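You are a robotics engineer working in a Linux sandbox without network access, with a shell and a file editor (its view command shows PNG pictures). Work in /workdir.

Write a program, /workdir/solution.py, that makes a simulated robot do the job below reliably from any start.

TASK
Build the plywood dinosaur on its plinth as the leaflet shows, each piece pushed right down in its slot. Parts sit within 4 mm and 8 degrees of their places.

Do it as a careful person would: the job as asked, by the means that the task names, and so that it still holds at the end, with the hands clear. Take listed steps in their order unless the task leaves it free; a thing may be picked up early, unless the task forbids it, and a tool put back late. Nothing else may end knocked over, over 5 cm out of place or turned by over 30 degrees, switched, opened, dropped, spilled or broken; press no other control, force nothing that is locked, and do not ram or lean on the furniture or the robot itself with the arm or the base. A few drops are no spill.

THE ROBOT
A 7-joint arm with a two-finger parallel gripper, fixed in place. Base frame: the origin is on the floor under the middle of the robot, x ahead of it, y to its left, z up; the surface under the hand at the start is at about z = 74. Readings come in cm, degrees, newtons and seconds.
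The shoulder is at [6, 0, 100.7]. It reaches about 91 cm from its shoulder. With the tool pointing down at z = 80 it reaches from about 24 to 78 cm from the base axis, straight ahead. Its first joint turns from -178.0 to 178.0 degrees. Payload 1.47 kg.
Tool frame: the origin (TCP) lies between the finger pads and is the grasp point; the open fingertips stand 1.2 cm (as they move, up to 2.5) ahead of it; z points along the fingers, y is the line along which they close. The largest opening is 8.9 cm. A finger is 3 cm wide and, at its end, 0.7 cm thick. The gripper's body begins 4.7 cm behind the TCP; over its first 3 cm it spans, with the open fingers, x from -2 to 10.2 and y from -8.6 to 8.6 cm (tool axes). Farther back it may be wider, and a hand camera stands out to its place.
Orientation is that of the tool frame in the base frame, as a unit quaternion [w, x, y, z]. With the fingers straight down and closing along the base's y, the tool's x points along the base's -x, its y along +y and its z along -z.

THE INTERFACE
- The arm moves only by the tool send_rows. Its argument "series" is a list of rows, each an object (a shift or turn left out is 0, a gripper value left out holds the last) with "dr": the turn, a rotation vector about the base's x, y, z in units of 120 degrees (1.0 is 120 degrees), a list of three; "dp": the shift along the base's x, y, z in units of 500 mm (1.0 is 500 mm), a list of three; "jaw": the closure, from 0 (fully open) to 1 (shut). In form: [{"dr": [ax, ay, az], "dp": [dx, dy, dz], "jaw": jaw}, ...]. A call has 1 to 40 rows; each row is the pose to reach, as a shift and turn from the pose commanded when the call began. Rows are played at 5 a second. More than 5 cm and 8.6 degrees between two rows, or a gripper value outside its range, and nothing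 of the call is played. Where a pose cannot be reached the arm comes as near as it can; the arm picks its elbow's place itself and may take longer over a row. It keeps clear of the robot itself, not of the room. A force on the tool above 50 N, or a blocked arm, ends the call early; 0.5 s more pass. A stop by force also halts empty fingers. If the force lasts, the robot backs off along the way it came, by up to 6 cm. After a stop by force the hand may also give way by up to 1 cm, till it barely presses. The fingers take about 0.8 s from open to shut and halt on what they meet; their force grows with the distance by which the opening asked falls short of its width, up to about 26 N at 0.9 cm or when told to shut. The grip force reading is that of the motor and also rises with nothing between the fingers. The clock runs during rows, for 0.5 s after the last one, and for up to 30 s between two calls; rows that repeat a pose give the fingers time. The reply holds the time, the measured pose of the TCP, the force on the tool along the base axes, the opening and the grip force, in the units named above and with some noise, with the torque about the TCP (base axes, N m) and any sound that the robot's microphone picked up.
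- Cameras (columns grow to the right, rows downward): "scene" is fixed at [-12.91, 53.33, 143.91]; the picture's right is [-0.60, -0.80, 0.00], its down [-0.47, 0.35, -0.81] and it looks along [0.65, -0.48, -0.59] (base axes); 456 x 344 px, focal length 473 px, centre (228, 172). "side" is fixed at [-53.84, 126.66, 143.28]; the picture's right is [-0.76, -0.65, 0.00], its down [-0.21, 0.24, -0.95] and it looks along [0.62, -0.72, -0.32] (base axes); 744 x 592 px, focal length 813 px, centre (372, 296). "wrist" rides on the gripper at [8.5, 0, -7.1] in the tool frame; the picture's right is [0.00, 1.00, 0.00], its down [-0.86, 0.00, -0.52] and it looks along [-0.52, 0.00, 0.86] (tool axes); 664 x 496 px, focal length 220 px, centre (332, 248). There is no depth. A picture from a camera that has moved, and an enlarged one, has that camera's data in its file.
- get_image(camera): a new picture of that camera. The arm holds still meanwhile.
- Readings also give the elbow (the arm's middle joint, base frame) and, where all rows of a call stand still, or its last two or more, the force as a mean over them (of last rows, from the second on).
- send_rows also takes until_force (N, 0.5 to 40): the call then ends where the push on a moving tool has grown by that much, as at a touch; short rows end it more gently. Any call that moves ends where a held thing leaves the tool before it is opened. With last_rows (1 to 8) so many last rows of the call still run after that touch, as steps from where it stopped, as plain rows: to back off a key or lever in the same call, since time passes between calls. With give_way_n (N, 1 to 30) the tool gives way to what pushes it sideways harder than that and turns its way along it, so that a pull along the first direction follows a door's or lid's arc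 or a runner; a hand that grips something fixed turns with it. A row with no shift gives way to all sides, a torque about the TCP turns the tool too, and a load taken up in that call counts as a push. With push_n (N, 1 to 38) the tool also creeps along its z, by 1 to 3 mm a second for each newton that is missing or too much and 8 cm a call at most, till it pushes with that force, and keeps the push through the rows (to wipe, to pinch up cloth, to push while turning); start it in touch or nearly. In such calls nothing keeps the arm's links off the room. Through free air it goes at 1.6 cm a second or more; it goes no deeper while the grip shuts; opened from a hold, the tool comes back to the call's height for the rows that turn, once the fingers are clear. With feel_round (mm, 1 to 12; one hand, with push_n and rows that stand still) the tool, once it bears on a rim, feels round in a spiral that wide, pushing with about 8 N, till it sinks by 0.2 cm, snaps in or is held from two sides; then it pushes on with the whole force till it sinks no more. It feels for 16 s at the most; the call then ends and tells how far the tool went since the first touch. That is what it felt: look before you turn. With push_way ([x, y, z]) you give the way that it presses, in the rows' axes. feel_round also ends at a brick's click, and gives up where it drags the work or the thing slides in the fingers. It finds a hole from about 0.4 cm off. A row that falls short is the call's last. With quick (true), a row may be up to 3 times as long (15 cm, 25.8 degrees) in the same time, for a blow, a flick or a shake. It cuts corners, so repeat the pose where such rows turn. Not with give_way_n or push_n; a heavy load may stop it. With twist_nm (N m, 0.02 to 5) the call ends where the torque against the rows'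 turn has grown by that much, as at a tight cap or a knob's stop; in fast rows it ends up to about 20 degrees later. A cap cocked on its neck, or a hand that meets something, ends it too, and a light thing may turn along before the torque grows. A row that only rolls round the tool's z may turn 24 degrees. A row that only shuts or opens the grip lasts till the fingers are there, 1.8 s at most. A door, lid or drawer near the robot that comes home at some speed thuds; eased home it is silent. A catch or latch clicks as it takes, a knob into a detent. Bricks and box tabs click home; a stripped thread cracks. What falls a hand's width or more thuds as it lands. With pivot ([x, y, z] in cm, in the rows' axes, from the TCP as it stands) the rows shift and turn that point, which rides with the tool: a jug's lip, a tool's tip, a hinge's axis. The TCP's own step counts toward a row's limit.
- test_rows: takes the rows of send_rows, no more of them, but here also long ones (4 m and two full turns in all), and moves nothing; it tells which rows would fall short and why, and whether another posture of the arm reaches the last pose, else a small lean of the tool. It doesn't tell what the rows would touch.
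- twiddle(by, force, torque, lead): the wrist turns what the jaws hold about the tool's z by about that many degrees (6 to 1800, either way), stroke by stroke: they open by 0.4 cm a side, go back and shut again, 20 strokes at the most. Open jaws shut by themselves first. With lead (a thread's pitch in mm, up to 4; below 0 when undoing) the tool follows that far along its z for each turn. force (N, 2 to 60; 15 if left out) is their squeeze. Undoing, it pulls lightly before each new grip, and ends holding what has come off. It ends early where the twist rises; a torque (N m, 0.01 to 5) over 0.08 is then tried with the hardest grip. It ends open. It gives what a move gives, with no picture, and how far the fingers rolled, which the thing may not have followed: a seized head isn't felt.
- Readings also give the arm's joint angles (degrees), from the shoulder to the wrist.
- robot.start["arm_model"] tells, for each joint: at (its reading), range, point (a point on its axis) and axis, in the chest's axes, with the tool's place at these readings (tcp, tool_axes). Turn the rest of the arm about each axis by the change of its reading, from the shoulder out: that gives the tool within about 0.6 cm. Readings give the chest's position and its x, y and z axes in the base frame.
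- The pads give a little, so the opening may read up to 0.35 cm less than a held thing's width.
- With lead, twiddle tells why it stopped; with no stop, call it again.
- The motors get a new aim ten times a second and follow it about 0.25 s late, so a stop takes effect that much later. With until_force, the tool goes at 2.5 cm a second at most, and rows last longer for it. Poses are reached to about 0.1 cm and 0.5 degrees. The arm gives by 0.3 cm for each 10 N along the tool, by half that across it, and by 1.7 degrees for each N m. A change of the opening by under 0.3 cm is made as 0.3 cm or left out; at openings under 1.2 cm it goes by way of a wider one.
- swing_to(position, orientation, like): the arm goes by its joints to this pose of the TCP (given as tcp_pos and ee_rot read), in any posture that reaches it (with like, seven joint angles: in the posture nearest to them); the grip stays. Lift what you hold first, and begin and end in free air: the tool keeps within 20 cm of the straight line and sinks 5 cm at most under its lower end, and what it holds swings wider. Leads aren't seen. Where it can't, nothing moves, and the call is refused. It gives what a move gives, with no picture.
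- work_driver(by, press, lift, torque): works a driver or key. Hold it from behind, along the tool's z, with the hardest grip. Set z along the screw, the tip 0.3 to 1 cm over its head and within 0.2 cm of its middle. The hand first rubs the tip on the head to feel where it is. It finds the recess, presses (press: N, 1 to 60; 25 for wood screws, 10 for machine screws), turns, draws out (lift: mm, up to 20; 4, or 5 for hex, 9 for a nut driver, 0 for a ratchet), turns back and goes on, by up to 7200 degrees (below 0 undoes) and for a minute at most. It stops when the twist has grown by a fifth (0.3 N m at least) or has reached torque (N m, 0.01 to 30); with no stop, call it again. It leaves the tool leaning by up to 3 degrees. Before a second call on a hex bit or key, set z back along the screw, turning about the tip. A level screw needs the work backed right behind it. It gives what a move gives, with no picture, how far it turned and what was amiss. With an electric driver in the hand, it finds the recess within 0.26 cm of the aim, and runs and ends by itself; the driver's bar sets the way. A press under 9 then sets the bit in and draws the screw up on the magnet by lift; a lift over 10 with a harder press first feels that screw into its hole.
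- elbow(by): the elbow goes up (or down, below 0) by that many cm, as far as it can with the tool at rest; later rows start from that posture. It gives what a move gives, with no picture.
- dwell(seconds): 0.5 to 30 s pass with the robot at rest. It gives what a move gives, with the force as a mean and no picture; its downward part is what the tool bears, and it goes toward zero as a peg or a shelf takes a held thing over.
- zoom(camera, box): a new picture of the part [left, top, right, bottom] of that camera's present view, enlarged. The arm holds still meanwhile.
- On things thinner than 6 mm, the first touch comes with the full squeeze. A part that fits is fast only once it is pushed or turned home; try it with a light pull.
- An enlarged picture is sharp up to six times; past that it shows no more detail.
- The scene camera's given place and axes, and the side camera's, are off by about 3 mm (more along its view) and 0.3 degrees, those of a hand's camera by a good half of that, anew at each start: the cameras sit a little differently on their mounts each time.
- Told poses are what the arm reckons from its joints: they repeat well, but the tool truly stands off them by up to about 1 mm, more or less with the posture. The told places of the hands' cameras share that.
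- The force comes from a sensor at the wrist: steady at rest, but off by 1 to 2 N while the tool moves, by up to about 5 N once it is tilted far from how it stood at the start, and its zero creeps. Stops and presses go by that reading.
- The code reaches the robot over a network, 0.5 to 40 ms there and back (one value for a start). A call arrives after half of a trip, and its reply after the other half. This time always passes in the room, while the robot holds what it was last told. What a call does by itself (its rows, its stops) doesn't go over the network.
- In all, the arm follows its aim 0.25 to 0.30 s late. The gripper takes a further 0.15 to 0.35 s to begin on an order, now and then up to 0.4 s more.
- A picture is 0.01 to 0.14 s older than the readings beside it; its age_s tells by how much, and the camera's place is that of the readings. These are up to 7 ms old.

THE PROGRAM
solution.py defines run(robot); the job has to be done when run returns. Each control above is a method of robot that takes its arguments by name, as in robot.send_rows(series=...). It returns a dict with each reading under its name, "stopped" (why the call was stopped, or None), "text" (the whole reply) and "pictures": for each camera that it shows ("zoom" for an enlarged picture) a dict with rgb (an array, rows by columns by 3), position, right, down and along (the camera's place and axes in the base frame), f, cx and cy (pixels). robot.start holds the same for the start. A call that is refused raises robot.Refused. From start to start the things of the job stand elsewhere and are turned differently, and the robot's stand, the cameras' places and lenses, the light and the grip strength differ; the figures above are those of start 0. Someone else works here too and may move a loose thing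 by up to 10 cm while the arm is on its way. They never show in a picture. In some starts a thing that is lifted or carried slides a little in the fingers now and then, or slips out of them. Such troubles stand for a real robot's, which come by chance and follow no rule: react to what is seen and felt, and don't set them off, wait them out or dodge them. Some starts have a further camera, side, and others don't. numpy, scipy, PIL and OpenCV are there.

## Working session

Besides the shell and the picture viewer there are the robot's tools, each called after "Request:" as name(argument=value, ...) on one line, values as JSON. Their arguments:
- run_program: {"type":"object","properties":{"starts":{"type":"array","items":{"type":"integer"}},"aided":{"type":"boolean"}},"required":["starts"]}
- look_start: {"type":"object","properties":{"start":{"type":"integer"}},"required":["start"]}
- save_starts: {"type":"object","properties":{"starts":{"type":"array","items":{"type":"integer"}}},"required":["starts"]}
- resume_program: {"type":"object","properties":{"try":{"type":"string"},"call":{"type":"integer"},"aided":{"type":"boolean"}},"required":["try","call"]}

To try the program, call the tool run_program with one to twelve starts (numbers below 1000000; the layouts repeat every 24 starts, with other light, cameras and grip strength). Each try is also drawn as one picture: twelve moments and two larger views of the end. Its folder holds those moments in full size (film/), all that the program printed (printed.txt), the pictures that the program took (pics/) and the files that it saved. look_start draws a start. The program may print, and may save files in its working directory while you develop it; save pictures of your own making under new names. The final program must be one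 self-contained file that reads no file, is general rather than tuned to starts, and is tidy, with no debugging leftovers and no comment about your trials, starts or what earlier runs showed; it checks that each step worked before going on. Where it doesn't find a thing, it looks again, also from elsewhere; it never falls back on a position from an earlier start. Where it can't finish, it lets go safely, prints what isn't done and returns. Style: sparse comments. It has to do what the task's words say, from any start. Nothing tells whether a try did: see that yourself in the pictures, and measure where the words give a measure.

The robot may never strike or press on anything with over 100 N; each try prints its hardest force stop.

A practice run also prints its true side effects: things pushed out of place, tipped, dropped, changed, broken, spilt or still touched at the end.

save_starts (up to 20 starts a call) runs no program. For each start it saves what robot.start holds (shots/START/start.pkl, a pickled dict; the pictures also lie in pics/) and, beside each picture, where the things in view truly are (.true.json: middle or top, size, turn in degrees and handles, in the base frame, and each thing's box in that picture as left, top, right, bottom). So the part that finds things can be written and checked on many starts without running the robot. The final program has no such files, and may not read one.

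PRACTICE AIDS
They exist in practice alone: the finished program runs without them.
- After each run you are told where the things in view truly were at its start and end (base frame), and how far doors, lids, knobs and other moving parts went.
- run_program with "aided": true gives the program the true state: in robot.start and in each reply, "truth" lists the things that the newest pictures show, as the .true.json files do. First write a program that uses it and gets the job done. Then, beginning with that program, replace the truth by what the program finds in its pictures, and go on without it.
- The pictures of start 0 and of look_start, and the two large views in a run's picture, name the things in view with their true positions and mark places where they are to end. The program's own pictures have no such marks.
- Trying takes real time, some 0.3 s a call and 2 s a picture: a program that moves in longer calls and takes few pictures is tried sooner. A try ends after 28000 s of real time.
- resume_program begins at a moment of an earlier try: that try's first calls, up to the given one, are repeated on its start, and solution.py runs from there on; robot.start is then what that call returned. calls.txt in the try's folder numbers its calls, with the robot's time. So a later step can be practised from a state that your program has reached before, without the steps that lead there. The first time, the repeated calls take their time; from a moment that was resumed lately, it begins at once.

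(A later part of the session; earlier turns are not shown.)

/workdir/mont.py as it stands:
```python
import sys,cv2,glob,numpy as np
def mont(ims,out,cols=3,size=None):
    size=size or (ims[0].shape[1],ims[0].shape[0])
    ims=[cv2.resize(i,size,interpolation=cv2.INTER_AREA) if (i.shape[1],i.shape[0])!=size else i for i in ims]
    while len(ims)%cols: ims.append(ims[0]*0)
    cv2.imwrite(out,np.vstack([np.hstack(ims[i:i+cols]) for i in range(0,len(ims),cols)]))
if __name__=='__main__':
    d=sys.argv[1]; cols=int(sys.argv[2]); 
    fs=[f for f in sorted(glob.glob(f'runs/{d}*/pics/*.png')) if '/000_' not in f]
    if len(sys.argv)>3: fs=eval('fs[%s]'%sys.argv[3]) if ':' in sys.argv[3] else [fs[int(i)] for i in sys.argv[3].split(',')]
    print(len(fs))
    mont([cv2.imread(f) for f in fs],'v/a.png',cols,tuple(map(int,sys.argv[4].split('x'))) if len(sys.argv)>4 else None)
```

```bash
cd /workdir; cat src/k_plan.py src/ka_rescue.py
```

```text
# ---------------------------------------------------------------- thinking ahead

LEEWAY = 4.2
AWKWARD = 6.0


def opening(piece):
    return piece.shape.thick + 2.0


class Planner(Scene):
    def relief(self, without):
        return Relief([b for b in self.bodies if not set(without) & set(b.chain())], self.bodies[0].middle, self.floor)

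    def strain(self, poses, rise):
        """The arm's strain; infinite, too, where the wrist would leave the kit's space, which is known to be free."""
        wrist = poses[:, :2, 3] - WRIST_BACK * poses[:, :2, 2]
        free = np.all(np.c_[wrist, np.ones(len(wrist))] @ self.yard.T < 5, 1)
        inward = -np.sum(poses[:, :2, 2] * unit(poses[:, :2, 3] - self.arm.shoulder[:2]), 1)
        return np.where(free, self.arm.strain(poses, rise) + 4 * np.maximum(inward - 0.17, 0), np.inf)

    def plan(self, piece, goals, push_x=0.0, moving=None):
        """The cheapest grasp that suits the piece's place and one of the goals: cost, grasp, goal's number."""
        costs, poses = grasps(piece.shape, push_x)
        costs = costs + self.strain(piece.world @ poses, 9.5) / 2
        totals = np.array([costs + self.strain(T @ poses, 7) for T in goals])
        here = Relief([b for b in self.bodies if b is not piece], piece.middle, self.floor)
        there = self.relief([moving or piece])

        def test(k, i):
            free = here.admits(piece.world @ poses[i], opening(piece))
            free[free] = there.admits(np.array(goals)[k[free]] @ poses[i[free]], piece.shape.thick + 1.2)
            return free

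        best = cheapest(totals, test)
        return (totals[best], poses[best[1]], best[0]) if best else (np.inf, None, 0)

    def overhung(self, piece):
        """Whether something stands in the way of lifting the piece straight up."""
        relief = self.relief([self.root(piece)])
        return not relief.clears(piece.world[None], piece.shape.face_points(0.4)[:, :3], self.floor + 2.3)[0]

    def spares(self, seat):
        return [b for b in self.bodies if b.name == seat.kind and all(s.piece is not b for s in self.seats)]

    def choose(self, seat):
        """The piece that is easiest to bring to a seat: cost, piece, grasp and the turn at the seat."""
        options = []
        for piece in [seat.piece] if seat.piece else self.spares(seat):
            goals = [seat.world @ at(yaw=turn) for turn in seat.turns]
            cost, G, k = (np.inf, None, 0) if piece.loose or self.overhung(piece) else self.plan(piece, goals, seat.push_x)
            options.append((cost, piece, G, seat.turns[k]))
        return min(options, key=lambda o: o[0])

    def rehearse(self, rack):
        """Builds the rest in thought; gives the cost of the most awkward grasp at this rack."""
        saved = [(b, b.parent, b.local) for b in self.bodies]
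        empty = [seat for seat in self.seats if seat.piece is None]
        worst = 0.0
        for seat in empty:
            piece = self.spares(seat)[0]
            if self.root(piece) is rack:
                cost, piece = self.choose(seat)[:2]
                worst = max(worst, min(cost, 20))
            seat.piece, piece.parent, piece.local = piece, seat.base.piece, seat.local
        for seat in empty:
            seat.piece = None
        for body, parent, local in saved:
            body.parent, body.local = parent, local
        return worst

    def free_to_slide(self, roots, shift):
        points = np.vstack([apply(b.world, b.shape.face_points(0.5)[:, :3]) for r in roots for b in self.family(r)])
        steps = np.array([at(*shift * k) for k in (0.5, 1)])
        return self.relief(roots).clears(steps, points, self.floor + 0.1).all()

    def best_shift(self, rack):
        """What to slide and by how much, within the rack's leeway, so that all its pieces can be had."""
        best = (self.rehearse(rack) - 0.7, [], None)
        debug('rehearsed', rack.name, '%.1f' % (best[0] + 0.7))
        if best[0] < AWKWARD - 0.7:
            return best[1:]
        head = [b for b in self.bodies if b.name == 'head' and b.parent is self.table]
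        inward = heading(self.arm.shoulder - rack.middle)
        aside = rack.middle - self.bodies[0].middle
        before = rack.local
        for far, angle in itertools.product((LEEWAY, 0.7 * LEEWAY), sorted(range(-100, 101, 20), key=abs)):
            shift = (self.origins[rack] - rack.middle + apply(at(yaw=inward + angle), [far, 0, 0])) * [1, 1, 0]
            roots = [rack] if self.free_to_slide([rack], shift) else head + [rack]
            if best[0] < 4.5 or (abs(angle) > 50 and shift @ aside < 0) or not self.free_to_slide(roots, shift):
                continue
            rack.local = moved(before, shift)
            cost = self.rehearse(rack) + 0.5 * (len(roots) - 1)
            rack.local = before
            if cost < best[0]:
                best = (cost, roots, shift)
        debug('best shift', '%.1f' % best[0], [r.name for r in best[1]], best[2])
        return best[1:]

    def handle(self, root, shift):
        """The piece and grasp by which a group is best slid."""
        options = []
        for piece in self.family(root)[1:] or [root]:
            cost, G, _ = self.plan(piece, [moved(piece.world, shift)], moving=root)
            lever = abs(np.cross(piece.middle - root.middle, unit(shift))[2])
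            options.append((cost + 0.3 * lever + 20 * self.overhung(piece), piece, G))
        return min(options, key=lambda o: o[0])[1:]


# ---------------------------------------------------------------- plans for a piece that has fallen

def about(point, turn):
    return pose(point, turn) @ pose(-np.array(point))


class Scoop:
    """A pinch for which the lower finger first slips under the piece's edge and tips it up by an angle.
    All poses are the hand's, in the frame that it would have if it simply gripped the piece where it lies."""

    def __init__(self, pinch, angle, side, thick):
        self.pinch, self.angle = pinch, angle
        deep, a = TIP - pinch.near, np.radians(angle)
        self.width = thick / np.cos(a) + deep * np.tan(a) + (0.9 if angle else 1.6)
        drop = 0.9 * (self.width - thick) / 2 if angle else 0
        turn = (side * angle, 0, 0)
        self.under = about((0, -side * thick / 2, pinch.near), turn) @ at(y=side * drop)
        self.ready = at(z=-deep * np.cos(a) - 0.6) @ self.under
        self.raised = about((0, -side * thick / 2, pinch.far), turn)


class Rescuer(Planner):
    def seatable(self, piece, seat):
        """For each pinch, the cost of seating the piece with it, and the turn at the seat."""
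        options = pinches(piece.shape)
        poses = np.array([p.G for p in options])
        costs = np.array([p.cost_at(seat) for p in options]) + [
            self.strain(seat.world @ at(yaw=turn) @ poses, 7) for turn in seat.turns]
        there = self.relief([piece])
        for cost, turn in zip(costs, seat.turns):
            i = np.flatnonzero(np.isfinite(cost))
            cost[i[~there.admits(seat.world @ at(yaw=turn) @ poses[i] @ at(z=0.3), piece.shape.thick + 1.2)]] = np.inf
        return costs.min(0), np.array(seat.turns)[costs.argmin(0)]

    def scoopable(self, relief, scoop, frames):
        """The strain of a scoop at each of the frames, infinite where the hand has no room."""
        stages = [frames @ S for S in (scoop.under, scoop.ready, scoop.raised)]
        strain = self.strain(stages[0], 12) + np.where(stages[0][:, 2, 2] < -0.55, 0, np.inf)
        for poses in stages:
            i = np.flatnonzero(np.isfinite(strain))
            strain[i[~relief.admits(poses[i], scoop.width, TIP - 0.15, True)]] = np.inf
        return strain

    def best_scoop(self, piece, costs):
        """The best way to get the piece between the pads from where it lies: cost, scoop, the pinch's number."""
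        options, relief = pinches(piece.shape), self.relief([piece])
        frames = piece.world @ np.array([p.G for p in options])
        slope = np.degrees(np.arcsin(np.abs(frames[:, 2, 1]).clip(0, 1)))
        angles = np.array([0, 15, 25, 35, 45, 52])[:, None]
        steep = -frames[:, 2, 2] * np.cos(np.radians(angles)) + np.abs(frames[:, 2, 1]) * np.sin(np.radians(angles))
        totals = costs + [p.cost for p in options] + angles / 30 + 3 * (1 - steep)
        totals[(steep < 0.55) | ((angles > 0) & (slope < 40))] = np.inf
        for k, i in zip(*np.unravel_index(np.argsort(totals, axis=None)[:1500], totals.shape)):
            scoop = Scoop(options[i], angles[k, 0], np.sign(frames[i, 2, 1]), piece.shape.thick)
            if np.isfinite(totals[k, i]) and np.isfinite(self.scoopable(relief, scoop, frames[i:i + 1])[0]):
                return totals[k, i], scoop, i
        return np.inf, None, 0

    def berths(self, piece, pinch, side, relief):
        """Places where the piece can lie on a base with the pinch's edge sticking out, ready to be scooped:
        cost, base and the piece's pose. side tells which finger is the upper one."""
        shape, found = piece.shape, []
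        jut = min(pinch.centre - pinch.near - 0.6, 3.4)
        lying = pose((0, 0, shape.thick / 2), (0, 90, 0)) @ at(z=-jut - pinch.near, yaw=side * 90)
        points = apply(inv(pinch.G), shape.face_points(0.3)[:, :3] * [1, 0, 1])
        for base, quarter in itertools.product(self.bases() if jut > 1.15 else [], range(4)):
            depth, length = base.shape.high[:2][::(-1) ** quarter]
            edge = base.world @ at(z=base.shape.high[2], yaw=90 * quarter) @ at(-depth)
            along = np.arange(-(length // 1) + 1, length // 1)
            frames = np.array([edge @ at(y=y) @ lying for y in along])
            strain = self.scoopable(relief, Scoop(pinch, 45, side, shape.thick), frames)
            for y, F, cost in zip(along, frames, strain):
                p = apply(at(y=y) @ lying, points)
                borne = p[(p[:, 0] > 0) & (p[:, 0] < 2 * depth) & (np.abs(p[:, 1]) < length), :2]
                if np.isfinite(cost) and len(borne) > 9 and relief.clears(F[None], points, self.floor)[0]:
                    hull = cv2.convexHull(np.float32(borne))
                    margin = cv2.pointPolygonTest(hull, tuple(p.mean(0)[:2]), True)
                    if margin > 0.3 and borne[:, 0].max() > p[:, 0].max() - 0.7:
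                        lean = F[:3, 2] @ unit((F[:3, 3] - self.arm.shoulder) * [1, 1, 0])
                        found.append((cost - 0.5 * lean + 0.3 / margin + 0.03 * abs(y), base, F @ inv(pinch.G)))
        return found

    def claspable(self, relief, hands, width):
        """The strain of a clasp at each of the hand's poses, infinite where it has no room."""
        strain = self.strain(hands, 11) + np.where(hands[:, 2, 2] < -0.6, 0, np.inf)
        for poses in (hands, hands @ at(z=-2.5)):
            i = np.flatnonzero(np.isfinite(strain))
            strain[i[~relief.admits(poses[i], min(width + 1.4, 8.9), finger_tip(width) - 0.55, True)]] = np.inf
        return strain

    def best_clasp(self, piece, costs, whim):
        """The best way to carry a lying piece by its rim to a berth: cost, width, grasp, base, the piece's pose."""
        relief, options = self.relief([piece]), pinches(piece.shape)
        up = np.sign(piece.world[2, 1])
        holds = [(cost + whim * self.rng.random() + self.claspable(relief, piece.world @ G[None], width)[0], width, G)
                 for cost, width, both in clasps(piece.shape) for G in [both[int(up < 0)]]]
        holds = sorted([h for h in holds if np.isfinite(h[0])], key=lambda h: h[0])
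        costs = costs + [p.cost if p.near > 1 else np.inf for p in options]
        best = (np.inf,)
        for k in np.argsort(costs)[:200]:
            if not holds or costs[k] + holds[0][0] + 0.5 >= best[0]:
                break
            berths = self.berths(piece, options[k], up * np.sign(options[k].G[1, 1]), relief)
            if berths:
                sums, bases, places = zip(*berths)
                for cost, width, G in holds:
                    if costs[k] + cost + min(sums) < best[0]:
                        totals = costs[k] + cost + self.claspable(relief, np.array(places) @ G, width) + sums
                        j = np.argmin(totals)
                        best = (totals[j], width, G, bases[j], places[j]) if totals[j] < best[0] else best
        return best if np.isfinite(best[0]) else None
```

```bash
cd /workdir; cat src/l_job.py; cat debugger.py dropper.py main_drop.py
```

```text
# ---------------------------------------------------------------- the job

HOVER = 1.6


class Job(Rescuer):
    def __init__(self, robot):
        super().__init__(robot)
        self.crowded, self.failures, self.gripped, self.source = True, 0, 0.0, None

    def look(self, piece, root, frame):
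        """Fits a group from close by; tells whether it is where it was thought to be."""
        views = self.eyes.close_up(frame, [piece], self.bodies)
        before = self.hold.local, root.world, piece.local
        self.fit(views, root)
        debug('  fit hold', offset(before[0], self.hold.local), 'root', offset(before[1], root.world)[[0, 1, 2, 5]], 'piece', offset(before[2], piece.local), scores(self, views, piece, root), show=(views, self.bodies))
        group = self.family(root)
        return views, match(views[:1], group, self.bodies) > 0.42 or match(views, group, self.bodies) > 0.6

    def take(self, piece, G):
        """Looks at a piece from just above and grips it; tells whether it is between the fingers."""
        arm, root = self.arm, self.root(piece)
        debug('take', piece.name, apply(G, [0, 0, TIP]), G[:3, 2], arm.polar(piece.world @ G))
        top = apply(piece.world, piece.shape.corners)[:, 2].max()
        rise = top + 2.5 - apply(piece.world @ G, [0, 0, TIP])[2]
        arm.travel(moved(piece.world @ G, rise * UP), self.cruise(piece.world @ G), opening(piece))
        views, there = self.look(piece, root, self.around(piece, 3))
        if not (there and self.shows(views, piece)):
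            place = piece.middle
            self.relocate(root)
            self.crowded = True
            if there and not piece.loose and np.linalg.norm(piece.middle - place) < 0.5:
                self.find(piece, place, True)
            return False
        arm.settle()
        arm.line(moved(piece.world @ G, (rise - 1.5) * UP))
        if not arm.line(piece.world @ G, 0.5, until_force=4):
            return False
        arm.grip(0)
        if abs(arm.width - piece.shape.thick) > 0.3:
            arm.grip(opening(piece))
            return False
        return True

    def lift(self, piece, G):
        self.hold.local = at(z=TIP - 1) @ inv(pose(turn=turn_of(G)))
        piece.parent, piece.local = self.hold, inv(G @ self.hold.local)
        self.gripped, self.source = self.arm.width, self.arm.pose
        self.arm.line(moved(self.arm.aim, 2.5 * UP), 0.8)

    def let_go(self, piece):
        self.arm.grip(piece.shape.thick + 1.2)
        self.arm.line(moved(self.arm.aim, 5 * UP), 1.5, rest=1)

    def slide(self, root, shift):
        arm = self.arm
        piece, G = self.handle(root, shift)
        if G is None or not self.take(piece, G):
            return False
        start = arm.pose
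        arm.line(moved(arm.aim, shift), 0.4, until_force=14)
        root.local = moved(root.local, (arm.pose - start)[:3, 3] * [1, 1, 0])
        debug('slid', (arm.pose - start)[:3, 3], arm.force)
        self.let_go(piece)
        views = self.eyes.close_up(self.around(root, 2), [root], self.bodies)
        search(views, self.family(root), self.bodies, root, (0.8, 0.8, 0, 0, 0, 5), 2.5)
        self.fit(views, root)
        debug('  now off by', root.middle - self.origins[root], scores(self, views, piece, root), show=(views, self.bodies))
        return True

    def make_room(self):
        """Slides a rack a little where a piece is out of reach or would end up under the dinosaur."""
        self.crowded = False
        for rack in [b for b in self.bodies if b.name in ('rib rack', 'plate rack')]:
            for _ in range(3):
                roots, shift = self.best_shift(rack)
                if not roots or np.linalg.norm(shift) < 0.5:
                    break
                all(self.slide(root, shift) for root in roots)

    def align(self, piece, seat, turn):
        """Brings the held piece just over its slot, and gives the hand's pose with the piece home."""
        arm, root = self.arm, self.root(seat.base.piece)
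        hover, unseen = seat.depth + HOVER, 0

        def target():
            return seat.world @ at(yaw=turn) @ inv(piece.world) @ arm.pose

        for attempt in range(8):
            goal = moved(target(), hover * UP)
            if np.linalg.norm((goal - arm.pose)[:2, 3]) > 2:
                arm.travel(goal, self.cruise(goal), radius=39 if piece.name == 'backbone' else None,
                           touch=seat.touch + 1)
            else:
                arm.line(goal, 1.0, rest=1, until_force=seat.touch + 1)
            if abs(arm.width - self.gripped) > 0.3 + 0.2 * (self.gripped - piece.shape.thick):
                raise Slip('the %s slipped from the fingers' % piece.name)
            frame = np.vstack([self.around(piece, 1), apply(seat.world, piece.shape.corners) - UP])
            views, there = self.look(piece, root, frame)
            arm.settle()
            if not there:
                self.relocate(root)
                self.crowded = True
            elif not self.shows(views, piece) and unseen < 2:
                debug('UNSEEN')
                hover, unseen = hover + 1.5, unseen + 1
            else:
                error = offset(arm.pose, moved(target(), hover * UP))
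                if np.linalg.norm(error[:3]) < 0.45 and np.linalg.norm(error[3:]) < 2 + 0.8 * attempt:
                    return target()
        raise Trouble('the %s could not be lined up with its slot' % piece.name)

    def insert(self, home, seat, height):
        """Lowers the piece into its slot from a height, and works it in with small circles where it catches."""
        arm = self.arm
        step, sink = (0.06, 0.15) if seat.delicate else (0.15, 0.3)

        def gap():
            return (arm.pose - home)[2, 3]

        calm = arm.force
        if not arm.line(moved(home, height * UP), 0.3, rest=2, until_force=seat.touch + 1) and gap() > seat.depth:
            return False
        radii, last = [0.14, 0.2, 0.28], np.inf
        for _ in range(7):
            arm.line(moved(arm.aim, -(gap() + (0 if seat.delicate else 0.2)) * UP), step, rest=1,
                     until_force=seat.touch)
            debug('  gap', (arm.pose - home)[:3, 3], arm.force - calm)
            stalled = last - gap() < 0.25
            radii = radii[1:] if stalled else radii
            if gap() < (0.55 if stalled else 0.22) or not radii:
                break
            last, centre = gap(), arm.aim
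            turns = np.linspace(0, 1, 25)[1:]
            end = moved(centre, -sink * UP)
            arm.play([moved(centre, apply(at(yaw=1080 * k), [radii[0], 0, -sink * k])) for k in turns] + [end] * 2)
            debug('  wiggled %.2f' % radii[0], (arm.pose - home)[:3, 3], arm.force - calm)
            arm.line(moved(end, 0.015 * (arm.force - calm)))
        return gap() < 0.55

    def place(self, piece, seat, turn):
        arm = self.arm
        for _ in range(4):
            home = self.align(piece, seat, turn)
            if self.insert(home, seat, seat.depth + 0.3):
                piece.put(seat.base.piece, seat.world)
                seat.piece = piece
                return self.let_go(piece)
            debug('NOT IN')
            arm.line(moved(arm.aim, (seat.depth + HOVER - (arm.pose - home)[2, 3]) * UP), 0.5)
        raise Trouble('the %s does not go into its slot' % piece.name)

    def amiss(self, views, seats, lax=1.0):
        """Fits the pieces of these seats one by one, and gives the seats where they don't sit or aren't seen."""
        found = []
        for seat in seats:
            seat.piece.local = seat.local
            self.fit_either(views, seat.piece, seat.play, (0.2, 0, 1.3, 0, 5, 0), IN_SLOT)
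            seat.seen = any(self.shows(views, piece) for piece in self.family(seat.piece))
            debug('  scores', seat.kind, scores(self, views, seat.piece, seat.piece)[:2 * len(views)])
            if not (seat.seen and seat.sits(lax)):
                found.append(seat)
        debug('AMISS' if found else 'seated', [s.kind for s in found], show=(views, self.bodies))
        return found

    def inspect(self, seats, lax):
        """Like amiss, from all round."""
        plinth = self.bodies[0]
        for _ in range(3):
            frame = np.vstack([self.around(seat.piece, 2) for seat in seats])
            views = self.look_round(frame.mean(0), 0, frame)
            self.fit(views, plinth)
            if match(views, self.family(plinth), self.bodies) > 0.45:
                return self.amiss(views, seats, lax)
            self.relocate(plinth)
        raise Trouble('the dinosaur could not be checked')

    def press(self, seat):
        """Grips a piece that stands proud or askew, or one that sits on it, and works it down."""
        debug('PRESS', seat.kind, offset(seat.world, seat.piece.world))
        for piece in self.family(seat.piece):
            G = self.plan(piece, [piece.world], seat.push_x * (piece is seat.piece))[1]
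            if G is not None and self.take(piece, G):
                home = seat.world @ inv(seat.piece.world) @ self.arm.pose
                self.insert(home, seat, max((self.arm.pose - home)[2, 3], 0) + 0.3)
                seat.piece.local = seat.piece.rest = seat.local
                return self.let_go(piece)

    def retrieve(self, piece, place, close=False):
        """Finds a piece that has got away; one that has dropped into a slot of its own is pressed down there."""
        self.find(piece, place, close)
        for seat in self.seats:
            if seat.catch(piece):
                return self.press(seat)

    def mend(self, seats):
        """Looks these seats over and presses down what doesn't sit; a piece that has left its seat is found."""
        for lax in (1.0, 1.15, 1.3, 1.45):
            wrong = self.inspect(seats, lax)
            if not wrong:
                return
            seat = wrong[0]
            debug('MEND', seat.kind, seat.seen)
            if seat.seen:
                self.press(seat)
            elif not self.family(seat.piece)[1:]:
                self.retrieve(seat.piece, seat.piece.middle, True)
            if not seat.piece:
                return
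        raise Trouble('the %s does not sit right' % seat.kind)

    def withdraw(self, width, back):
        self.arm.grip(width)
        self.arm.line(back, 0.5, until_force=4)
        self.arm.line(moved(self.arm.aim, 4 * UP), 1.5)

    def scoop(self, piece, scoop):
        """Gets a loose piece between the pads and lifts it; tells whether that worked."""
        arm, G = self.arm, scoop.pinch.G
        debug('SCOOP', piece.name, scoop.angle, TIP - scoop.pinch.near, G[:3, 2], arm.polar(piece.world @ G @ scoop.ready))
        above = moved(piece.world @ G @ scoop.ready, 2.5 * UP)
        if not (arm.travel(above, self.cruise(above), scoop.width) and self.spot(piece)):
            return False
        arm.settle()
        F = piece.world @ G
        ready = F @ scoop.ready
        arm.line(moved(ready, 0.7 * UP), 0.6, rest=1, until_force=3)
        arm.settle()
        if not arm.line(ready, 0.1, rest=1, until_force=2):
            short = (arm.pose - ready)[2, 3] + 0.1
            debug('  short', short)
            if short > 0.6:
                return False
            F = moved(F, short * UP)
            arm.line(F @ scoop.ready)
        arm.line(F @ scoop.under, 0.2, rest=1, until_force=3)
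        arm.grip(0)
        arm.line(F @ scoop.raised, 0.3, rest=1)
        if abs(arm.width - piece.shape.thick) > 0.3:
            self.withdraw(scoop.width, arm.aim @ at(z=-2.5))
            return False
        self.lift(piece, G)
        return True

    def clasp(self, piece, width, G):
        """Grips a lying piece by its rim with the very fingertips and lifts it; tells whether that worked."""
        arm, wide = self.arm, min(width + 1.4, 8.9)
        debug('CLASP', piece.name, width, G[:3, 3], G[:3, 1], arm.polar(piece.world @ G))
        above = moved(piece.world @ G @ at(z=-2.5), UP)
        if not (arm.travel(above, self.cruise(above), wide) and self.spot(piece)):
            return False
        arm.settle()
        H = piece.world @ G
        arm.line(H @ at(z=-2.5), rest=1)
        arm.settle()
        # The fingertips come forward as they close.
        stroke = finger_tip(width) - finger_tip(wide)
        arm.line(H @ at(z=stroke - piece.shape.thick - 0.3), 0.5, until_force=3)
        arm.line(H @ at(z=stroke + 0.25), 0.1, rest=1, until_force=2)
        deep = offset(H, arm.pose)[2] - stroke
        debug('  deep', deep)
        if deep > -0.4:
            arm.line(H @ at(z=min(deep, 0.15) - 0.08), rest=1)
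            arm.grip(0)
            if abs(arm.width - width) < 0.5 + 0.1 * width:
                self.lift(piece, G)
                return True
        self.withdraw(wide, H @ at(z=-2.5))
        return False

    def set_down(self, piece, base, T):
        """Lowers the held piece onto a base till it touches, at about the pose T."""
        arm = self.arm
        home = self.align(piece, Seat(piece.name, footing(base), inv(base.world) @ T, 0.2), 0)
        arm.line(moved(home, 0.6 * UP), 0.4, until_force=3)
        arm.line(moved(home, -0.5 * UP), 0.1, until_force=2)
        debug('  set down', (arm.pose - home)[:3, 3])
        arm.line(moved(arm.aim, 0.04 * UP))

    def rescue(self, piece, seat, whim):
        """Takes one step toward holding a loose piece fit for its seat; gives the turn at the seat once it does.
        A piece that lies flat is first laid on a base with its edge sticking out, one that stands the wrong
        way up is first laid flat. whim varies the choice after a failure."""
        arm, options = self.arm, pinches(piece.shape)
        costs, turns = self.seatable(piece, seat)
        noise = whim * self.rng.random(len(costs))
        cost, scoop, i = self.best_scoop(piece, costs + noise)
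        carry = self.best_clasp(piece, costs + noise, whim) if cost > 5 else None
        debug('rescue', cost, carry and carry[0], dump=(self, piece, seat))
        if carry and carry[0] + 3 < cost:
            _, width, G, base, T = carry
            if self.clasp(piece, width, G):
                self.set_down(piece, base, T)
                self.set_loose(piece, moved(piece.world, (T - piece.world)[2, 3] * UP))
                self.withdraw(min(width + 1.4, 8.9), moved(arm.aim, UP))
                if self.spot(piece):
                    return
        elif scoop:
            if self.scoop(piece, scoop):
                return turns[i]
        else:
            scoop = self.best_scoop(piece, noise + [0 if p.centre - p.near > 1.8 else np.inf for p in options])[1]
            berths = [(*b, side) for side in (1, -1) if scoop
                      for b in self.berths(piece, scoop.pinch, side, self.relief([piece]))]
            if not berths:
                raise Blocked('the fallen %s cannot be gripped where it lies' % piece.name)
            _, base, T, side = min(berths, key=lambda b: b[0])
            if self.scoop(piece, scoop):
                back, G = Scoop(scoop.pinch, 45, side, piece.shape.thick), scoop.pinch.G
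                self.set_down(piece, base, T @ G @ back.raised @ inv(G))
                F = piece.world @ G @ inv(back.raised)
                self.set_loose(piece, F @ inv(G))
                arm.grip(back.width)
                arm.line(moved(F @ back.under, 0.2 * UP), 0.3, until_force=3)
                self.withdraw(back.width, moved(F @ back.ready, 0.2 * UP))
                self.failures -= 1
        self.find(piece, piece.middle, True)
        self.failures += 1

    def fetch(self, seat):
        """One try at getting hold of a piece for a seat, fallen ones first: the piece and its turn at the seat."""
        spares = self.spares(seat)
        for piece in [b for b in spares if b.loose]:
            try:
                return piece, self.rescue(piece, seat, self.failures)
            except Blocked:
                if len(spares) == 1:
                    raise
        _, piece, G, turn = self.choose(seat)
        if G is None:
            raise Blocked('no grasp suits the %s' % piece.name)
        if not self.take(piece, G):
            return piece, None
        self.lift(piece, G)
        return piece, turn

    def fill(self, seat):
        """Brings a piece to a seat, whatever happens to it on the way, and sees that it sits."""
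        self.failures = 0
        for _ in range(16):
            try:
                if self.crowded:
                    self.make_room()
                piece, turn = self.fetch(seat)
                if turn is None:
                    continue
                self.place(piece, seat, turn)
                views, _ = self.look(piece, self.bodies[0], self.around(piece, 2))
                doubtful = self.amiss(views, [s for s in (seat.base, seat) if s.base])
                return self.mend(doubtful) if doubtful else None
            except Slip:
                debug('SLIPPED', self.arm.pose[:3, 3], self.arm.width)
                for piece in self.family(self.hold):
                    self.retrieve(piece, self.arm.pose[:3, 3])
                if seat.piece:
                    return self.mend([seat])
        raise Blocked('the %s could not be picked up' % seat.kind)

    def advance(self):
        """Fills one seat of the leaflet's first unfinished step."""
        empty = [seat for seat in self.seats if seat.piece is None]
        ready = [seat for seat in empty if seat.step == empty[0].step]
        for seat in ready[:-1]:
            debug('=====', seat.kind)
            with contextlib.suppress(Blocked):
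                return self.fill(seat)
        debug('=====', ready[-1].kind)
        self.fill(ready[-1])

    def build(self):
        self.survey()
        for _ in range(2 * len(self.seats)):
            if not all(seat.piece for seat in self.seats):
                self.advance()
                continue
            debug('===== final')
            self.mend(self.seats)
            if all(seat.piece for seat in self.seats):
                return
        raise Trouble('pieces keep coming out')

    def stand_clear(self):
        """Sets down what the hand holds where it came from, and rises."""
        arm = self.arm
        if self.family(self.hold):
            with contextlib.suppress(Trouble, Slip):
                arm.travel(moved(self.source, -UP), self.cruise(self.source))
            arm.grip(arm.width + 1.2)
        arm.line(moved(arm.aim, max(self.cruise() - arm.aim[2, 3], 0) * UP), 2.0)


def run(robot):
    job = Job(robot)
    try:
        job.build()
        print('The dinosaur is built.')
    except (Trouble, Slip, robot.Refused) as trouble:
        debug('TROUBLE', trouble)
        print('Not finished: %s.' % trouble)
        print('Still to be fitted:', ', '.join(s.kind for s in job.seats if not s.piece) if job.seats else 'all')
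    job.stand_clear()


# ---- dev only
import pickle as _pk, time as _tm, os as _os
np.set_printoptions(precision=2, suppress=True, linewidth=220)
_LOG = open('log.txt', 'w'); _N = [0]
def _overlay(v, bodies):
    g = 175 / max(np.quantile(v.rgb, .9), 20)
    im = np.clip(v.rgb[:, :, ::-1] * g, 0, 255).astype('u1').copy()
    e = Edges(v, bodies, bodies, 3, 6.0)
    if len(e.points):
        pl, st = e.peaks(); ok = ((np.abs(pl) < 1.3) & (st > .42)).any(1)
        for p, o in zip(e.pixels, ok):
            cv2.circle(im, tuple(np.round(p * 8).astype(int)), 8, (0, 255, 0) if o else (255, 0, 255), -1, cv2.LINE_AA, 3)
    return cv2.resize(im, (int(im.shape[1] * 400 / im.shape[0]), 400), interpolation=cv2.INTER_AREA)
import sys as _sys; _sys.path.insert(0, '/workdir'); import dumper as _du
np.set_printoptions(legacy='1.25')
_TXT = open('texts.txt', 'w')
def debug(*a, show=None, dump=None, text=None):
    tag = ''
    if text:
        print(text.replace('\n', ' | '), file=_TXT, flush=True)
    if dump:
        _du.dump(dump, 'd%03d.pk' % (_N[0] + 1), globals())
        if not a: return
    if show:
        _N[0] += 1; tag = '[%03d]' % _N[0]
        cv2.imwrite('o%03d.jpg' % _N[0], np.hstack([_overlay(v, show[1]) for v in show[0]]))
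    print('%5d' % _CALLS[0], *a, tag, file=_LOG, flush=True)
def scores(job, views, piece, root):
    return np.array([[f([v], b, job.bodies) for v in views] for b in ([piece], job.family(root)) for f in (match, colour_match)]).ravel()
_CALLS = [0]
class _Counted:
    def __init__(self, robot): self._r = robot
    def __getattr__(self, k):
        v = getattr(self._r, k)
        if k in ('start', 'Refused') or not callable(v): return v
        def f(*a, **kw):
            _CALLS[0] += 1
            return v(*a, **kw)
        return f
_run = run
def run(robot): _run(_Counted(robot))
def _resume(robot, path):
    things = _du.load(path, globals()); job = things[0]
    job.arm.robot = job.eyes.robot = _Counted(robot)
    job.arm.note(job.arm.robot.dwell(seconds=0.5)); job.arm.settle()
    return things
def _snap(job, point, r=7, cams=('scene', 'side')):
    pts = point + r * np.vstack([np.eye(3), -np.eye(3)])
    debug('snap', show=([job.eyes.zoom(c, pts) for c in cams], job.bodies))


# ---- dev only: drop pieces on purpose
import re as _re
_START = int(_re.search(r'start(\d+)', _os.getcwd()).group(1)) if 'start' in _os.getcwd() else 0
_rng = np.random.default_rng(_START)
_place = Job.place
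_todo = set()
def _drop_on_way(job, piece, seat, turn):
    n = job.seats.index(seat)
    if n not in _todo: return _place(job, piece, seat, turn)
    _todo.discard(n)
    arm = job.arm
    goal = moved(seat.world @ at(yaw=turn) @ inv(piece.world) @ arm.pose, (seat.depth + HOVER) * UP)
    path = arm.route(goal, job.cruise(), 39 if piece.name == 'backbone' else None)
    path += arm.between(path[-1], goal, 1.5) + [goal] * 2
    k = int(_rng.integers(2, len(path) - 1)); path = path[:k + 3][-40:] if k < 38 else path[:40]
    rows = [{'dp': ((T - arm.aim)[:3, 3] / 50).tolist(), 'dr': (turn_of(T @ inv(arm.aim)) / 120).tolist()} for T in path]
    rows[min(max(k - 2, 0), 36)]['jaw'] = closure(piece.shape.thick + .8)
    arm.note(arm.robot.send_rows(series=rows)); arm.settle()
    debug('DROP at row', k, 'of', len(path))
    raise Slip
Job.place = _drop_on_way
# start // 24 % 4 picks which pieces are dropped and how far the build goes
_last, _drops = {0: (4, [0, 1, 2, 3, 4]), 1: (4, [0, 2, 3]), 2: (8, [4, 5, 6, 7, 8]), 3: (18, [9, 10, 12, 14, 17, 18])}[_START // 24 % 4]
_todo.update(_drops)
_survey = Job.survey
def _short(self):
    _survey(self); self.seats[:] = self.seats[:_last + 1]
Job.survey = _short

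_advance = Job.advance
def _skipping(self):
    try: _advance(self)
    except Trouble as t:
        empty = [s for s in self.seats if not s.piece]; ready = [s for s in empty if s.step == empty[0].step]
        debug('GAVEUP', t)
        if self.family(self.hold) or ready[0].step in (0, 1): raise
        gone = [s for s in ready if s.kind in str(t)][-1:] or ready[-1:]
        self.seats[:] = [s for s in self.seats if s not in gone and s.base not in gone]
        _todo.clear() if ready[0].step < 4 and 0 else None
Job.advance = _skipping
```

```bash
cd /workdir; cat t20.py dev.py dumper.py sd.py om.py; ls runs | tail -30; df -h . | tail -1
```

```text
from dev import *
import re
rows=[]
for d in sorted(glob.glob('runs/031_*')):
    for f in sorted(glob.glob(d+'/d*.pk')):
        t=dumper.load(f,globals())
        if len(t)!=3 or not isinstance(t[1],list): continue
        job,views,root=t; held=job.family(job.hold)
        if not held or len(views)<2: continue
        p=held[0]; ang=np.degrees(np.arcsin(abs(unit(views[1].world[:3,3]-p.middle)@p.world[:3,1])))
        n=int(f[-6:-3]); l=[x for x in open(d+'/log.txt') if x.rstrip().endswith('[%03d]'%n) and 'fit hold' in x]
        if not l: continue
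        v=[np.array([float(y) for y in x.split()]) for x in re.findall(r'\[([^\]]*)\]',l[0])]
        rows.append((f,p.name,ang,v[0][4],v[0][0],v[0][2],*v[3][:4]))
pickle.dump(rows,open('v/held.pk','wb'))
A=np.array([r[2:] for r in rows])
for lo,hi in ((0,6),(6,12),(12,20),(20,35),(35,90)):
    k=(A[:,0]>=lo)&(A[:,0]<hi); print(lo,hi,k.sum(),'rot q50/90/99',np.quantile(abs(A[k,1]),[.5,.9,.99]),'wrist',np.quantile(A[k,4],[0,.05,.5]),'fixed',np.quantile(A[k,5],[0,.05,.5]),'col',np.quantile(A[k,7],[0,.05,.5]))
import glob,pickle,sys
exec(''.join(open(f).read() for f in sorted(glob.glob('/workdir/src/*.py'))))
from mont import mont
np.set_printoptions(precision=2,suppress=True,linewidth=200)
def overlay(v,bodies,others=None,gain=None,k=1,screens=False):
    g=gain or 170/np.quantile(v.rgb,.9)
    im=cv2.resize(np.clip(v.rgb[:,:,::-1]*g,0,255).astype('u1'),None,fx=k,fy=k,interpolation=cv2.INTER_CUBIC)
    e=Edges(v,bodies,others or bodies,3)
    if len(e.points):
        pl,st=e.peaks(); ok=((np.abs(pl)<1.3)&(st>0)).any(1)
        for p,o in zip(e.pixels,ok): cv2.circle(im,tuple(np.round(((p+.5)*k-.5)*8).astype(int)),6,(0,255,0) if o else (255,0,255),-1,cv2.LINE_AA,3)
    if screens:
        for s,T in v.screens:
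            for r in s.edges:
                p,d=v.project(apply(T,[r[:3],r[3:6]]))
                if d.min()>.5: cv2.line(im,*[tuple((q*k).astype(int)) for q in p],(255,255,0),1)
    return im
def tool(p):
    T=np.eye(4);T[:3,:3]=p['R'];T[:3,3]=p['tcp'];return T
def racked(name,T):
    r=Body(name,SHAPES[name],None,T)
    return [r]+[Body(k,SHAPES[k],r,at(x,y,z)) for k,x,y,z in STOCK.get(name,[])]
from tr import truth
def true_groups(T):
    g={}
    by=lambda n:[t for t in T if t['name'].startswith(n)]
    t=by('dinosaur')[0]; g['plinth']=at(*t['centre'][:2],74,t['yaw'])
    t=by('head')[0]; g['head']=at(*t['centre'][:2],74,t['yaw'])@at(1.45)
    t=by('backbone')[0]; g['backbone rack']=at(*t['centre'][:2],74,t['yaw'])@at(-5.6)
    t=by('large'); g['rib rack']=at(*np.mean([u['centre'][:2] for u in t],0),74,t[0]['yaw'])
    t=by('orange'); g['plate rack']=at(*np.mean([u['centre'][:2] for u in t],0),74,t[0]['yaw'])@at(0,2.75)
    return g
def start_views(i):
    s=pickle.load(open(f'/workdir/shots/{i}/start.pkl','rb')); q=s['ee_rot']
    T=np.eye(4); T[:3,:3]=Rotation.from_quat(q[1:]+q[:1]).as_matrix(); T[:3,3]=s['tcp_pos']
    return {k:View(p,Body(k),hand_screens(T,s['gripper_width'])) for k,p in s['pictures'].items()}

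import dumper
def load(run,n): return dumper.load(glob.glob('/workdir/runs/%s*/d%03d.pk'%(run,n))[0],globals())
def debug(*a,**k): pass
import pickle,io
NS={}
def make(c): return NS[c].__new__(NS[c])
def shape(n): return NS['SHAPES'][n]
def reshape(o,t): return NS['Shape'](o,t)
def dump(obj,f,ns):
    names={id(s):n for n,s in ns['SHAPES'].items()}
    class P(pickle.Pickler):
        def reducer_override(self,o):
            c=type(o).__name__
            if c=='Shape': return (shape,(names[id(o)],)) if id(o) in names else (reshape,(o.outline,o.thick))
            if c in("View","Body","Arm","Eyes","Job","Seat"):
                d={k:({} if k=='levels' else v) for k,v in o.__dict__.items() if k not in('robot',)}
                if c=='Eyes': d['first']={k:{a:(b if a!='rgb' else b*0) for a,b in v.items()} for k,v in d['first'].items()}
                return make,(c,),d
            return NotImplemented
    import gzip
    with gzip.open(f,'wb',1) as h: P(h).dump(obj)
def load(f,ns):
    import gzip
    NS.update(ns); return pickle.load(gzip.open(f))
"""sd.py RUN: the story of each drop"""
import sys,re,glob,os,numpy as np
num=lambda s:np.array([float(x) for x in re.findall(r'-?\d*\.\d*(?:e-?\d+)?|-?\d+',s) if re.search(r'\d',x)])
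for pat in sys.argv[1:]:
  for d in sorted(glob.glob('/workdir/runs/%s*'%pat)):
    print('==',os.path.basename(d)); out=[]; cur=''
    def flush():
        if any(re.match('SLIP|SCO|CLA|GAVE|TROU|FOUND|MEND|PRESS|DRAG|NOT',o) for o in out): print('  '+cur+':',' '.join(out))
        out.clear()
    for l in open(d+'/log.txt'):
        t=l[:5].strip(); l=l[6:].strip(); v=num(l)
        if l.startswith('====='): flush(); cur=l[6:]
        elif l.startswith('SLIPPED'): out.append('SLIP@'+t)
        elif l.startswith('FOUND'): out.append('FOUND(%.2f z%.1f s%.0f #%d)'%(v[0],v[3]-74,np.degrees(np.arccos(min(1,abs(v[6])))),v[7]))
        elif l.startswith('SCOOP'): out.append('SCOOP%d@%s'%(v[0],t))
        elif l.startswith('CLASP'): out.append('CLASP(%.1f)@%s'%(v[0],t))
        elif l.startswith('deep') and v[0]<-.15 or l.startswith('short'): out.append(l[:10].replace(' ',''))
        elif l.startswith('set down'): out.append('down%.1f'%v[2])
        elif l.startswith('spot') and (np.abs(v[:3]).max()>.3 or np.abs(v[3:6]).max()>4 or v[6:8].mean()<.5): out.append('spot(%.1f,%.0f,%.2f #%d)'%(np.abs(v[:3]).max(),np.abs(v[3:6]).max(),v[6:8].mean(),v[-1]))
        elif l.startswith('fit hold') and (np.abs(v[:3]).max()>.6 or np.abs(v[3:6]).max()>6): out.append('hold(%.1f,%.0f #%d)'%(np.abs(v[:3]).max(),np.abs(v[3:6]).max(),v[-1]))
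        elif l.startswith('play') and not l.endswith('None') and 'until_force' not in l: out.append('STOP(%s)'%l[-60:])
        elif l.startswith('seated'): out.append('OK')
        elif re.match('GAVEUP|TROUBLE',l): out.append(l[:70])
        elif re.match('[A-Z]{3}',l) and not re.match('DROP|ELBOW|UNW',l): out.append(l.split()[0]+'@'+t)
    flush()
"""om.py RUN cols start:n[:firstview[:count]] ..."""
import sys,cv2,numpy as np,glob
ims=[]
for a in sys.argv[3:]:
    s,n,f,c=(a.split(':')+['0','2'][len(a.split(':'))-2:])
    i=cv2.imread('/workdir/runs/%s_start%s/o%03d.jpg'%(sys.argv[1],s,int(n)))
    i=i[:,int(f)*525:(int(f)+int(c))*525]; i=np.pad(i,((0,0),(0,1050-i.shape[1]),(0,0))); cv2.putText(i,a,(5,20),0,.7,(0,0,255),2); ims.append(i)
c=int(sys.argv[2]); ims+=[ims[0]*0]*(-len(ims)%c)
im=np.vstack([np.hstack(ims[i:i+c]) for i in range(0,len(ims),c)]); k=min(1,1500/im.shape[1])
cv2.imwrite('/workdir/v/a.png',cv2.resize(im,None,fx=k,fy=k,interpolation=cv2.INTER_AREA))
028_start34
028_start59
028_start7
029_start24
030_start83
031_start100
031_start101
031_start102
031_start103
031_start104
031_start105
031_start106
031_start107
031_start96
031_start97
031_start98
031_start99
032_start101
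033_start148
033_start149
033_start150
033_start175
033_start176
033_start177
033_start178
033_start179
033_start192
033_start193
033_start194
033_start195
/dev/vda        252G  9.8G   72G  12% /
```

```bash
cd /workdir; python3 sd.py 033 | cut -c1-260 | head -120
```

```text
== 033_start148
  narrow leg: STOP(ng left the tool; the commanded pose is now the measured one) SLIP@43 FOUND(0.87 z5.0 s90 #9) SCOOP0@59 OK
  head: SLIP@127 FOUND(0.73 z1.8 s89 #24) SCOOP0@143 OK
  small rib: SLIP@175 FOUND(0.91 z0.4 s0 #31) CLASP(8.0)@191 down0.1 SCOOP52@213 OK
  large rib: SLIP@245 FOUND(0.79 z0.4 s0 #42) CLASP(4.6)@261 down0.1 SCOOP52@283 STOP(ng left the tool; the commanded pose is now the measured one) SLIP@292 SCOOP52@292 spot(1.2,6,0.22 #47) FOUND(0.78 z2.2 s0 #48) SCOOP52@304 FOUND(0.79 z2.2 s0 #50) CLASP(4.6)
  large rib: SLIP@381 FOUND(0.89 z0.4 s0 #62) CLASP(4.6)@401 down0.1 SCOOP52@423 UNSEEN@438 hold(0.7,23 #68) NOT@448 NOT@453 NOT@458 NOT@463 GAVEUP the large rib does not go into its slot TROUBLE the large rib does not go into its slot
== 033_start149
  head: SLIP@97 FOUND(0.63 z0.8 s0 #21) CLASP(3.4)@113 down0.0 SCOOP52@135 FOUND(0.55 z2.6 s0 #26) SCOOP52@155 FOUND(0.53 z2.6 s0 #27) SCOOP52@169 FOUND(0.54 z2.6 s0 #28) SCOOP52@183 FOUND(0.54 z2.6 s0 #29) SCOOP52@197 FOUND(0.56 z2.6 s0 #31) CLASP(6.8)@217 do
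== 033_start150
  head: SLIP@111 FOUND(0.49 z1.0 s0 #23) CLASP(6.7)@127 down0.1 SCOOP52@149 NOT@176 NOT@191 NOT@206 NOT@221 GAVEUP the head does not go into its slot TROUBLE the head does not go into its slot
== 033_start175
  backbone: STOP(ng left the tool; the commanded pose is now the measured one) SLIP@87 FOUND(0.72 z5.3 s90 #19) SCOOP0@103 OK
  large rib: GAVEUP no grasp suits the large rib
  yellow plate: SLIP@225 FOUND(0.26 z4.5 s69 #47) FOUND(0.24 z5.2 s84 #49) FOUND(0.25 z5.7 s69 #51) FOUND(0.23 z4.3 s84 #53) GAVEUP the yellow plate has fallen and was not found
  orange plate: SLIP@320 FOUND(0.73 z1.9 s90 #60) OK
  yellow plate: SLIP@381 FOUND(0.59 z3.1 s90 #71) SCOOP0@397 OK
  tail spikes: SLIP@447 FOUND(0.60 z3.2 s89 #82) GAVEUP the fallen tail spikes cannot be gripped where it lies
== 033_start176
  yellow plate: SLIP@199 FOUND(0.71 z4.0 s90 #44) SCOOP0@215 OK
  yellow plate: SLIP@244 FOUND(0.79 z14.7 s90 #51) PRESS@260 OK
  orange plate: SLIP@306 FOUND(0.83 z0.3 s0 #60) CLASP(4.2)@322 FOUND(0.72 z0.3 s0 #62) OK
  orange plate: GAVEUP the fallen orange plate cannot be gripped where it lies
  tail spikes: SLIP@441 FOUND(0.86 z2.1 s0 #85) CLASP(5.4)@457 down-0.1 SCOOP52@479 OK
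== 033_start177
  yellow plate: SLIP@184 FOUND(0.24 z12.2 s87 #41) FOUND(0.25 z12.3 s87 #43) FOUND(0.63 z1.5 s90 #45) OK
  yellow plate: SLIP@259 FOUND(0.71 z0.3 s0 #52) OK
  orange plate: SLIP@320 FOUND(0.75 z4.7 s90 #63) SCOOP0@336 OK
  orange plate: SLIP@387 FOUND(0.79 z0.3 s0 #74) CLASP(4.1)@403 down0.0 SCOOP52@425 FOUND(0.75 z2.1 s0 #79) CLASP(5.6)@445 down0.0 SCOOP52@467 OK
  yellow plate: GAVEUP no grasp suits the yellow plate
  yellow plate: GAVEUP no grasp suits the yellow plate
== 033_start178
  yellow plate: SLIP@212 FOUND(0.66 z2.1 s0 #47) CLASP(4.5)@228 down0.0 SCOOP52@250 FOUND(0.69 z2.2 s0 #51) SCOOP52@264 OK
  yellow plate: SLIP@296 FOUND(0.64 z14.2 s89 #59) PRESS@312 OK
  orange plate: SLIP@358 FOUND(0.66 z3.6 s90 #68) SCOOP0@374 OK
  orange plate: SLIP@421 FOUND(0.69 z2.1 s0 #79) CLASP(4.8)@437 FOUND(0.63 z2.1 s0 #81) CLASP(4.2)@457 down0.0 SCOOP52@482 OK
  tail spikes: SLIP@554 FOUND(0.68 z5.0 s90 #102) SCOOP0@570 OK
  tail spikes: SLIP@600 FOUND(0.64 z2.1 s0 #109) CLASP(6.7)@616 down0.1 SCOOP52@638 spot(0.2,2,0.05 #113) FOUND(0.63 z2.1 s0 #114) CLASP(5.4)@650 down-0.4 SCOOP52@672 STOP(ng left the tool; the commanded pose is now the measured one) SLIP@683 FOUND(0.73 z0.2 s
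== 033_start179
  yellow plate: SLIP@205 FOUND(0.65 z14.2 s88 #45) PRESS@221 OK
  yellow plate: SLIP@249 FOUND(0.71 z14.2 s90 #50) PRESS@265 OK
  orange plate: SLIP@314 FOUND(0.84 z2.1 s0 #60) CLASP(4.1)@330 down-0.0 SCOOP52@352 FOUND(0.90 z2.2 s0 #64) SCOOP45@366 FOUND(0.76 z2.2 s0 #65) SCOOP45@380 FOUND(0.86 z2.2 s0 #66) SCOOP45@394 FOUND(0.81 z2.2 s0 #67) SCOOP35@408 STOP(ng left the tool; the comm
  orange plate: NOT@490 NOT@505 NOT@523 NOT@538 GAVEUP the orange plate does not go into its slot TROUBLE the orange plate does not go into its slot
== 033_start192
  wide leg: SLIP@15 FOUND(0.87 z4.9 s90 #5) PRESS@32 OK
  narrow leg: SLIP@60 FOUND(0.89 z2.3 s0 #10) CLASP(7.4)@76 down0.0 SCOOP52@98 OK
  fern: SLIP@131 FOUND(0.81 z2.2 s0 #20) CLASP(1.8)@147 down0.0 SCOOP52@172 OK
  backbone: SLIP@206 FOUND(0.67 z4.5 s90 #31) SCOOP0@222 OK
  head: SLIP@251 FOUND(0.75 z3.7 s89 #38) SCOOP0@267 OK
== 033_start193
  wide leg: SLIP@40 FOUND(0.74 z2.4 s0 #9) CLASP(8.0)@56 down0.1 SCOOP52@78 OK
  narrow leg: SLIP@110 FOUND(0.69 z3.8 s90 #20)
  fern: SLIP@135 FOUND(0.68 z1.2 s18 #23) CLASP(2.0)@151 FOUND(0.64 z0.2 s0 #25) GAVEUP the fallen fern cannot be gripped where it lies TROUBLE the fallen fern cannot be gripped where it lies
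== 033_start194
  wide leg: SLIP@20 FOUND(0.80 z4.8 s90 #5) PRESS@36 OK
  narrow leg: SLIP@64 FOUND(0.69 z6.1 s90 #10) SCOOP0@80 OK
  fern: SLIP@108 FOUND(0.67 z3.8 s53 #17) SCOOP0@124 OK
  backbone: SLIP@156 FOUND(0.70 z10.3 s90 #24) PRESS@172 OK
  head: SLIP@200 FOUND(0.82 z3.3 s90 #29) SCOOP0@216 down-0.1 FOUND(0.69 z2.9 s0 #32) GAVEUP the fallen head cannot be gripped where it lies
== 033_start195
  wide leg: SLIP@15 FOUND(0.47 z6.7 s90 #5) FOUND(0.72 z6.7 s90 #7)
  narrow leg: SLIP@56 FOUND(0.66 z4.2 s36 #10)
  fern: SLIP@81 FOUND(0.54 z3.8 s57 #13) GAVEUP the fallen fern cannot be gripped where it lies TROUBLE the fallen fern cannot be gripped where it lies
```

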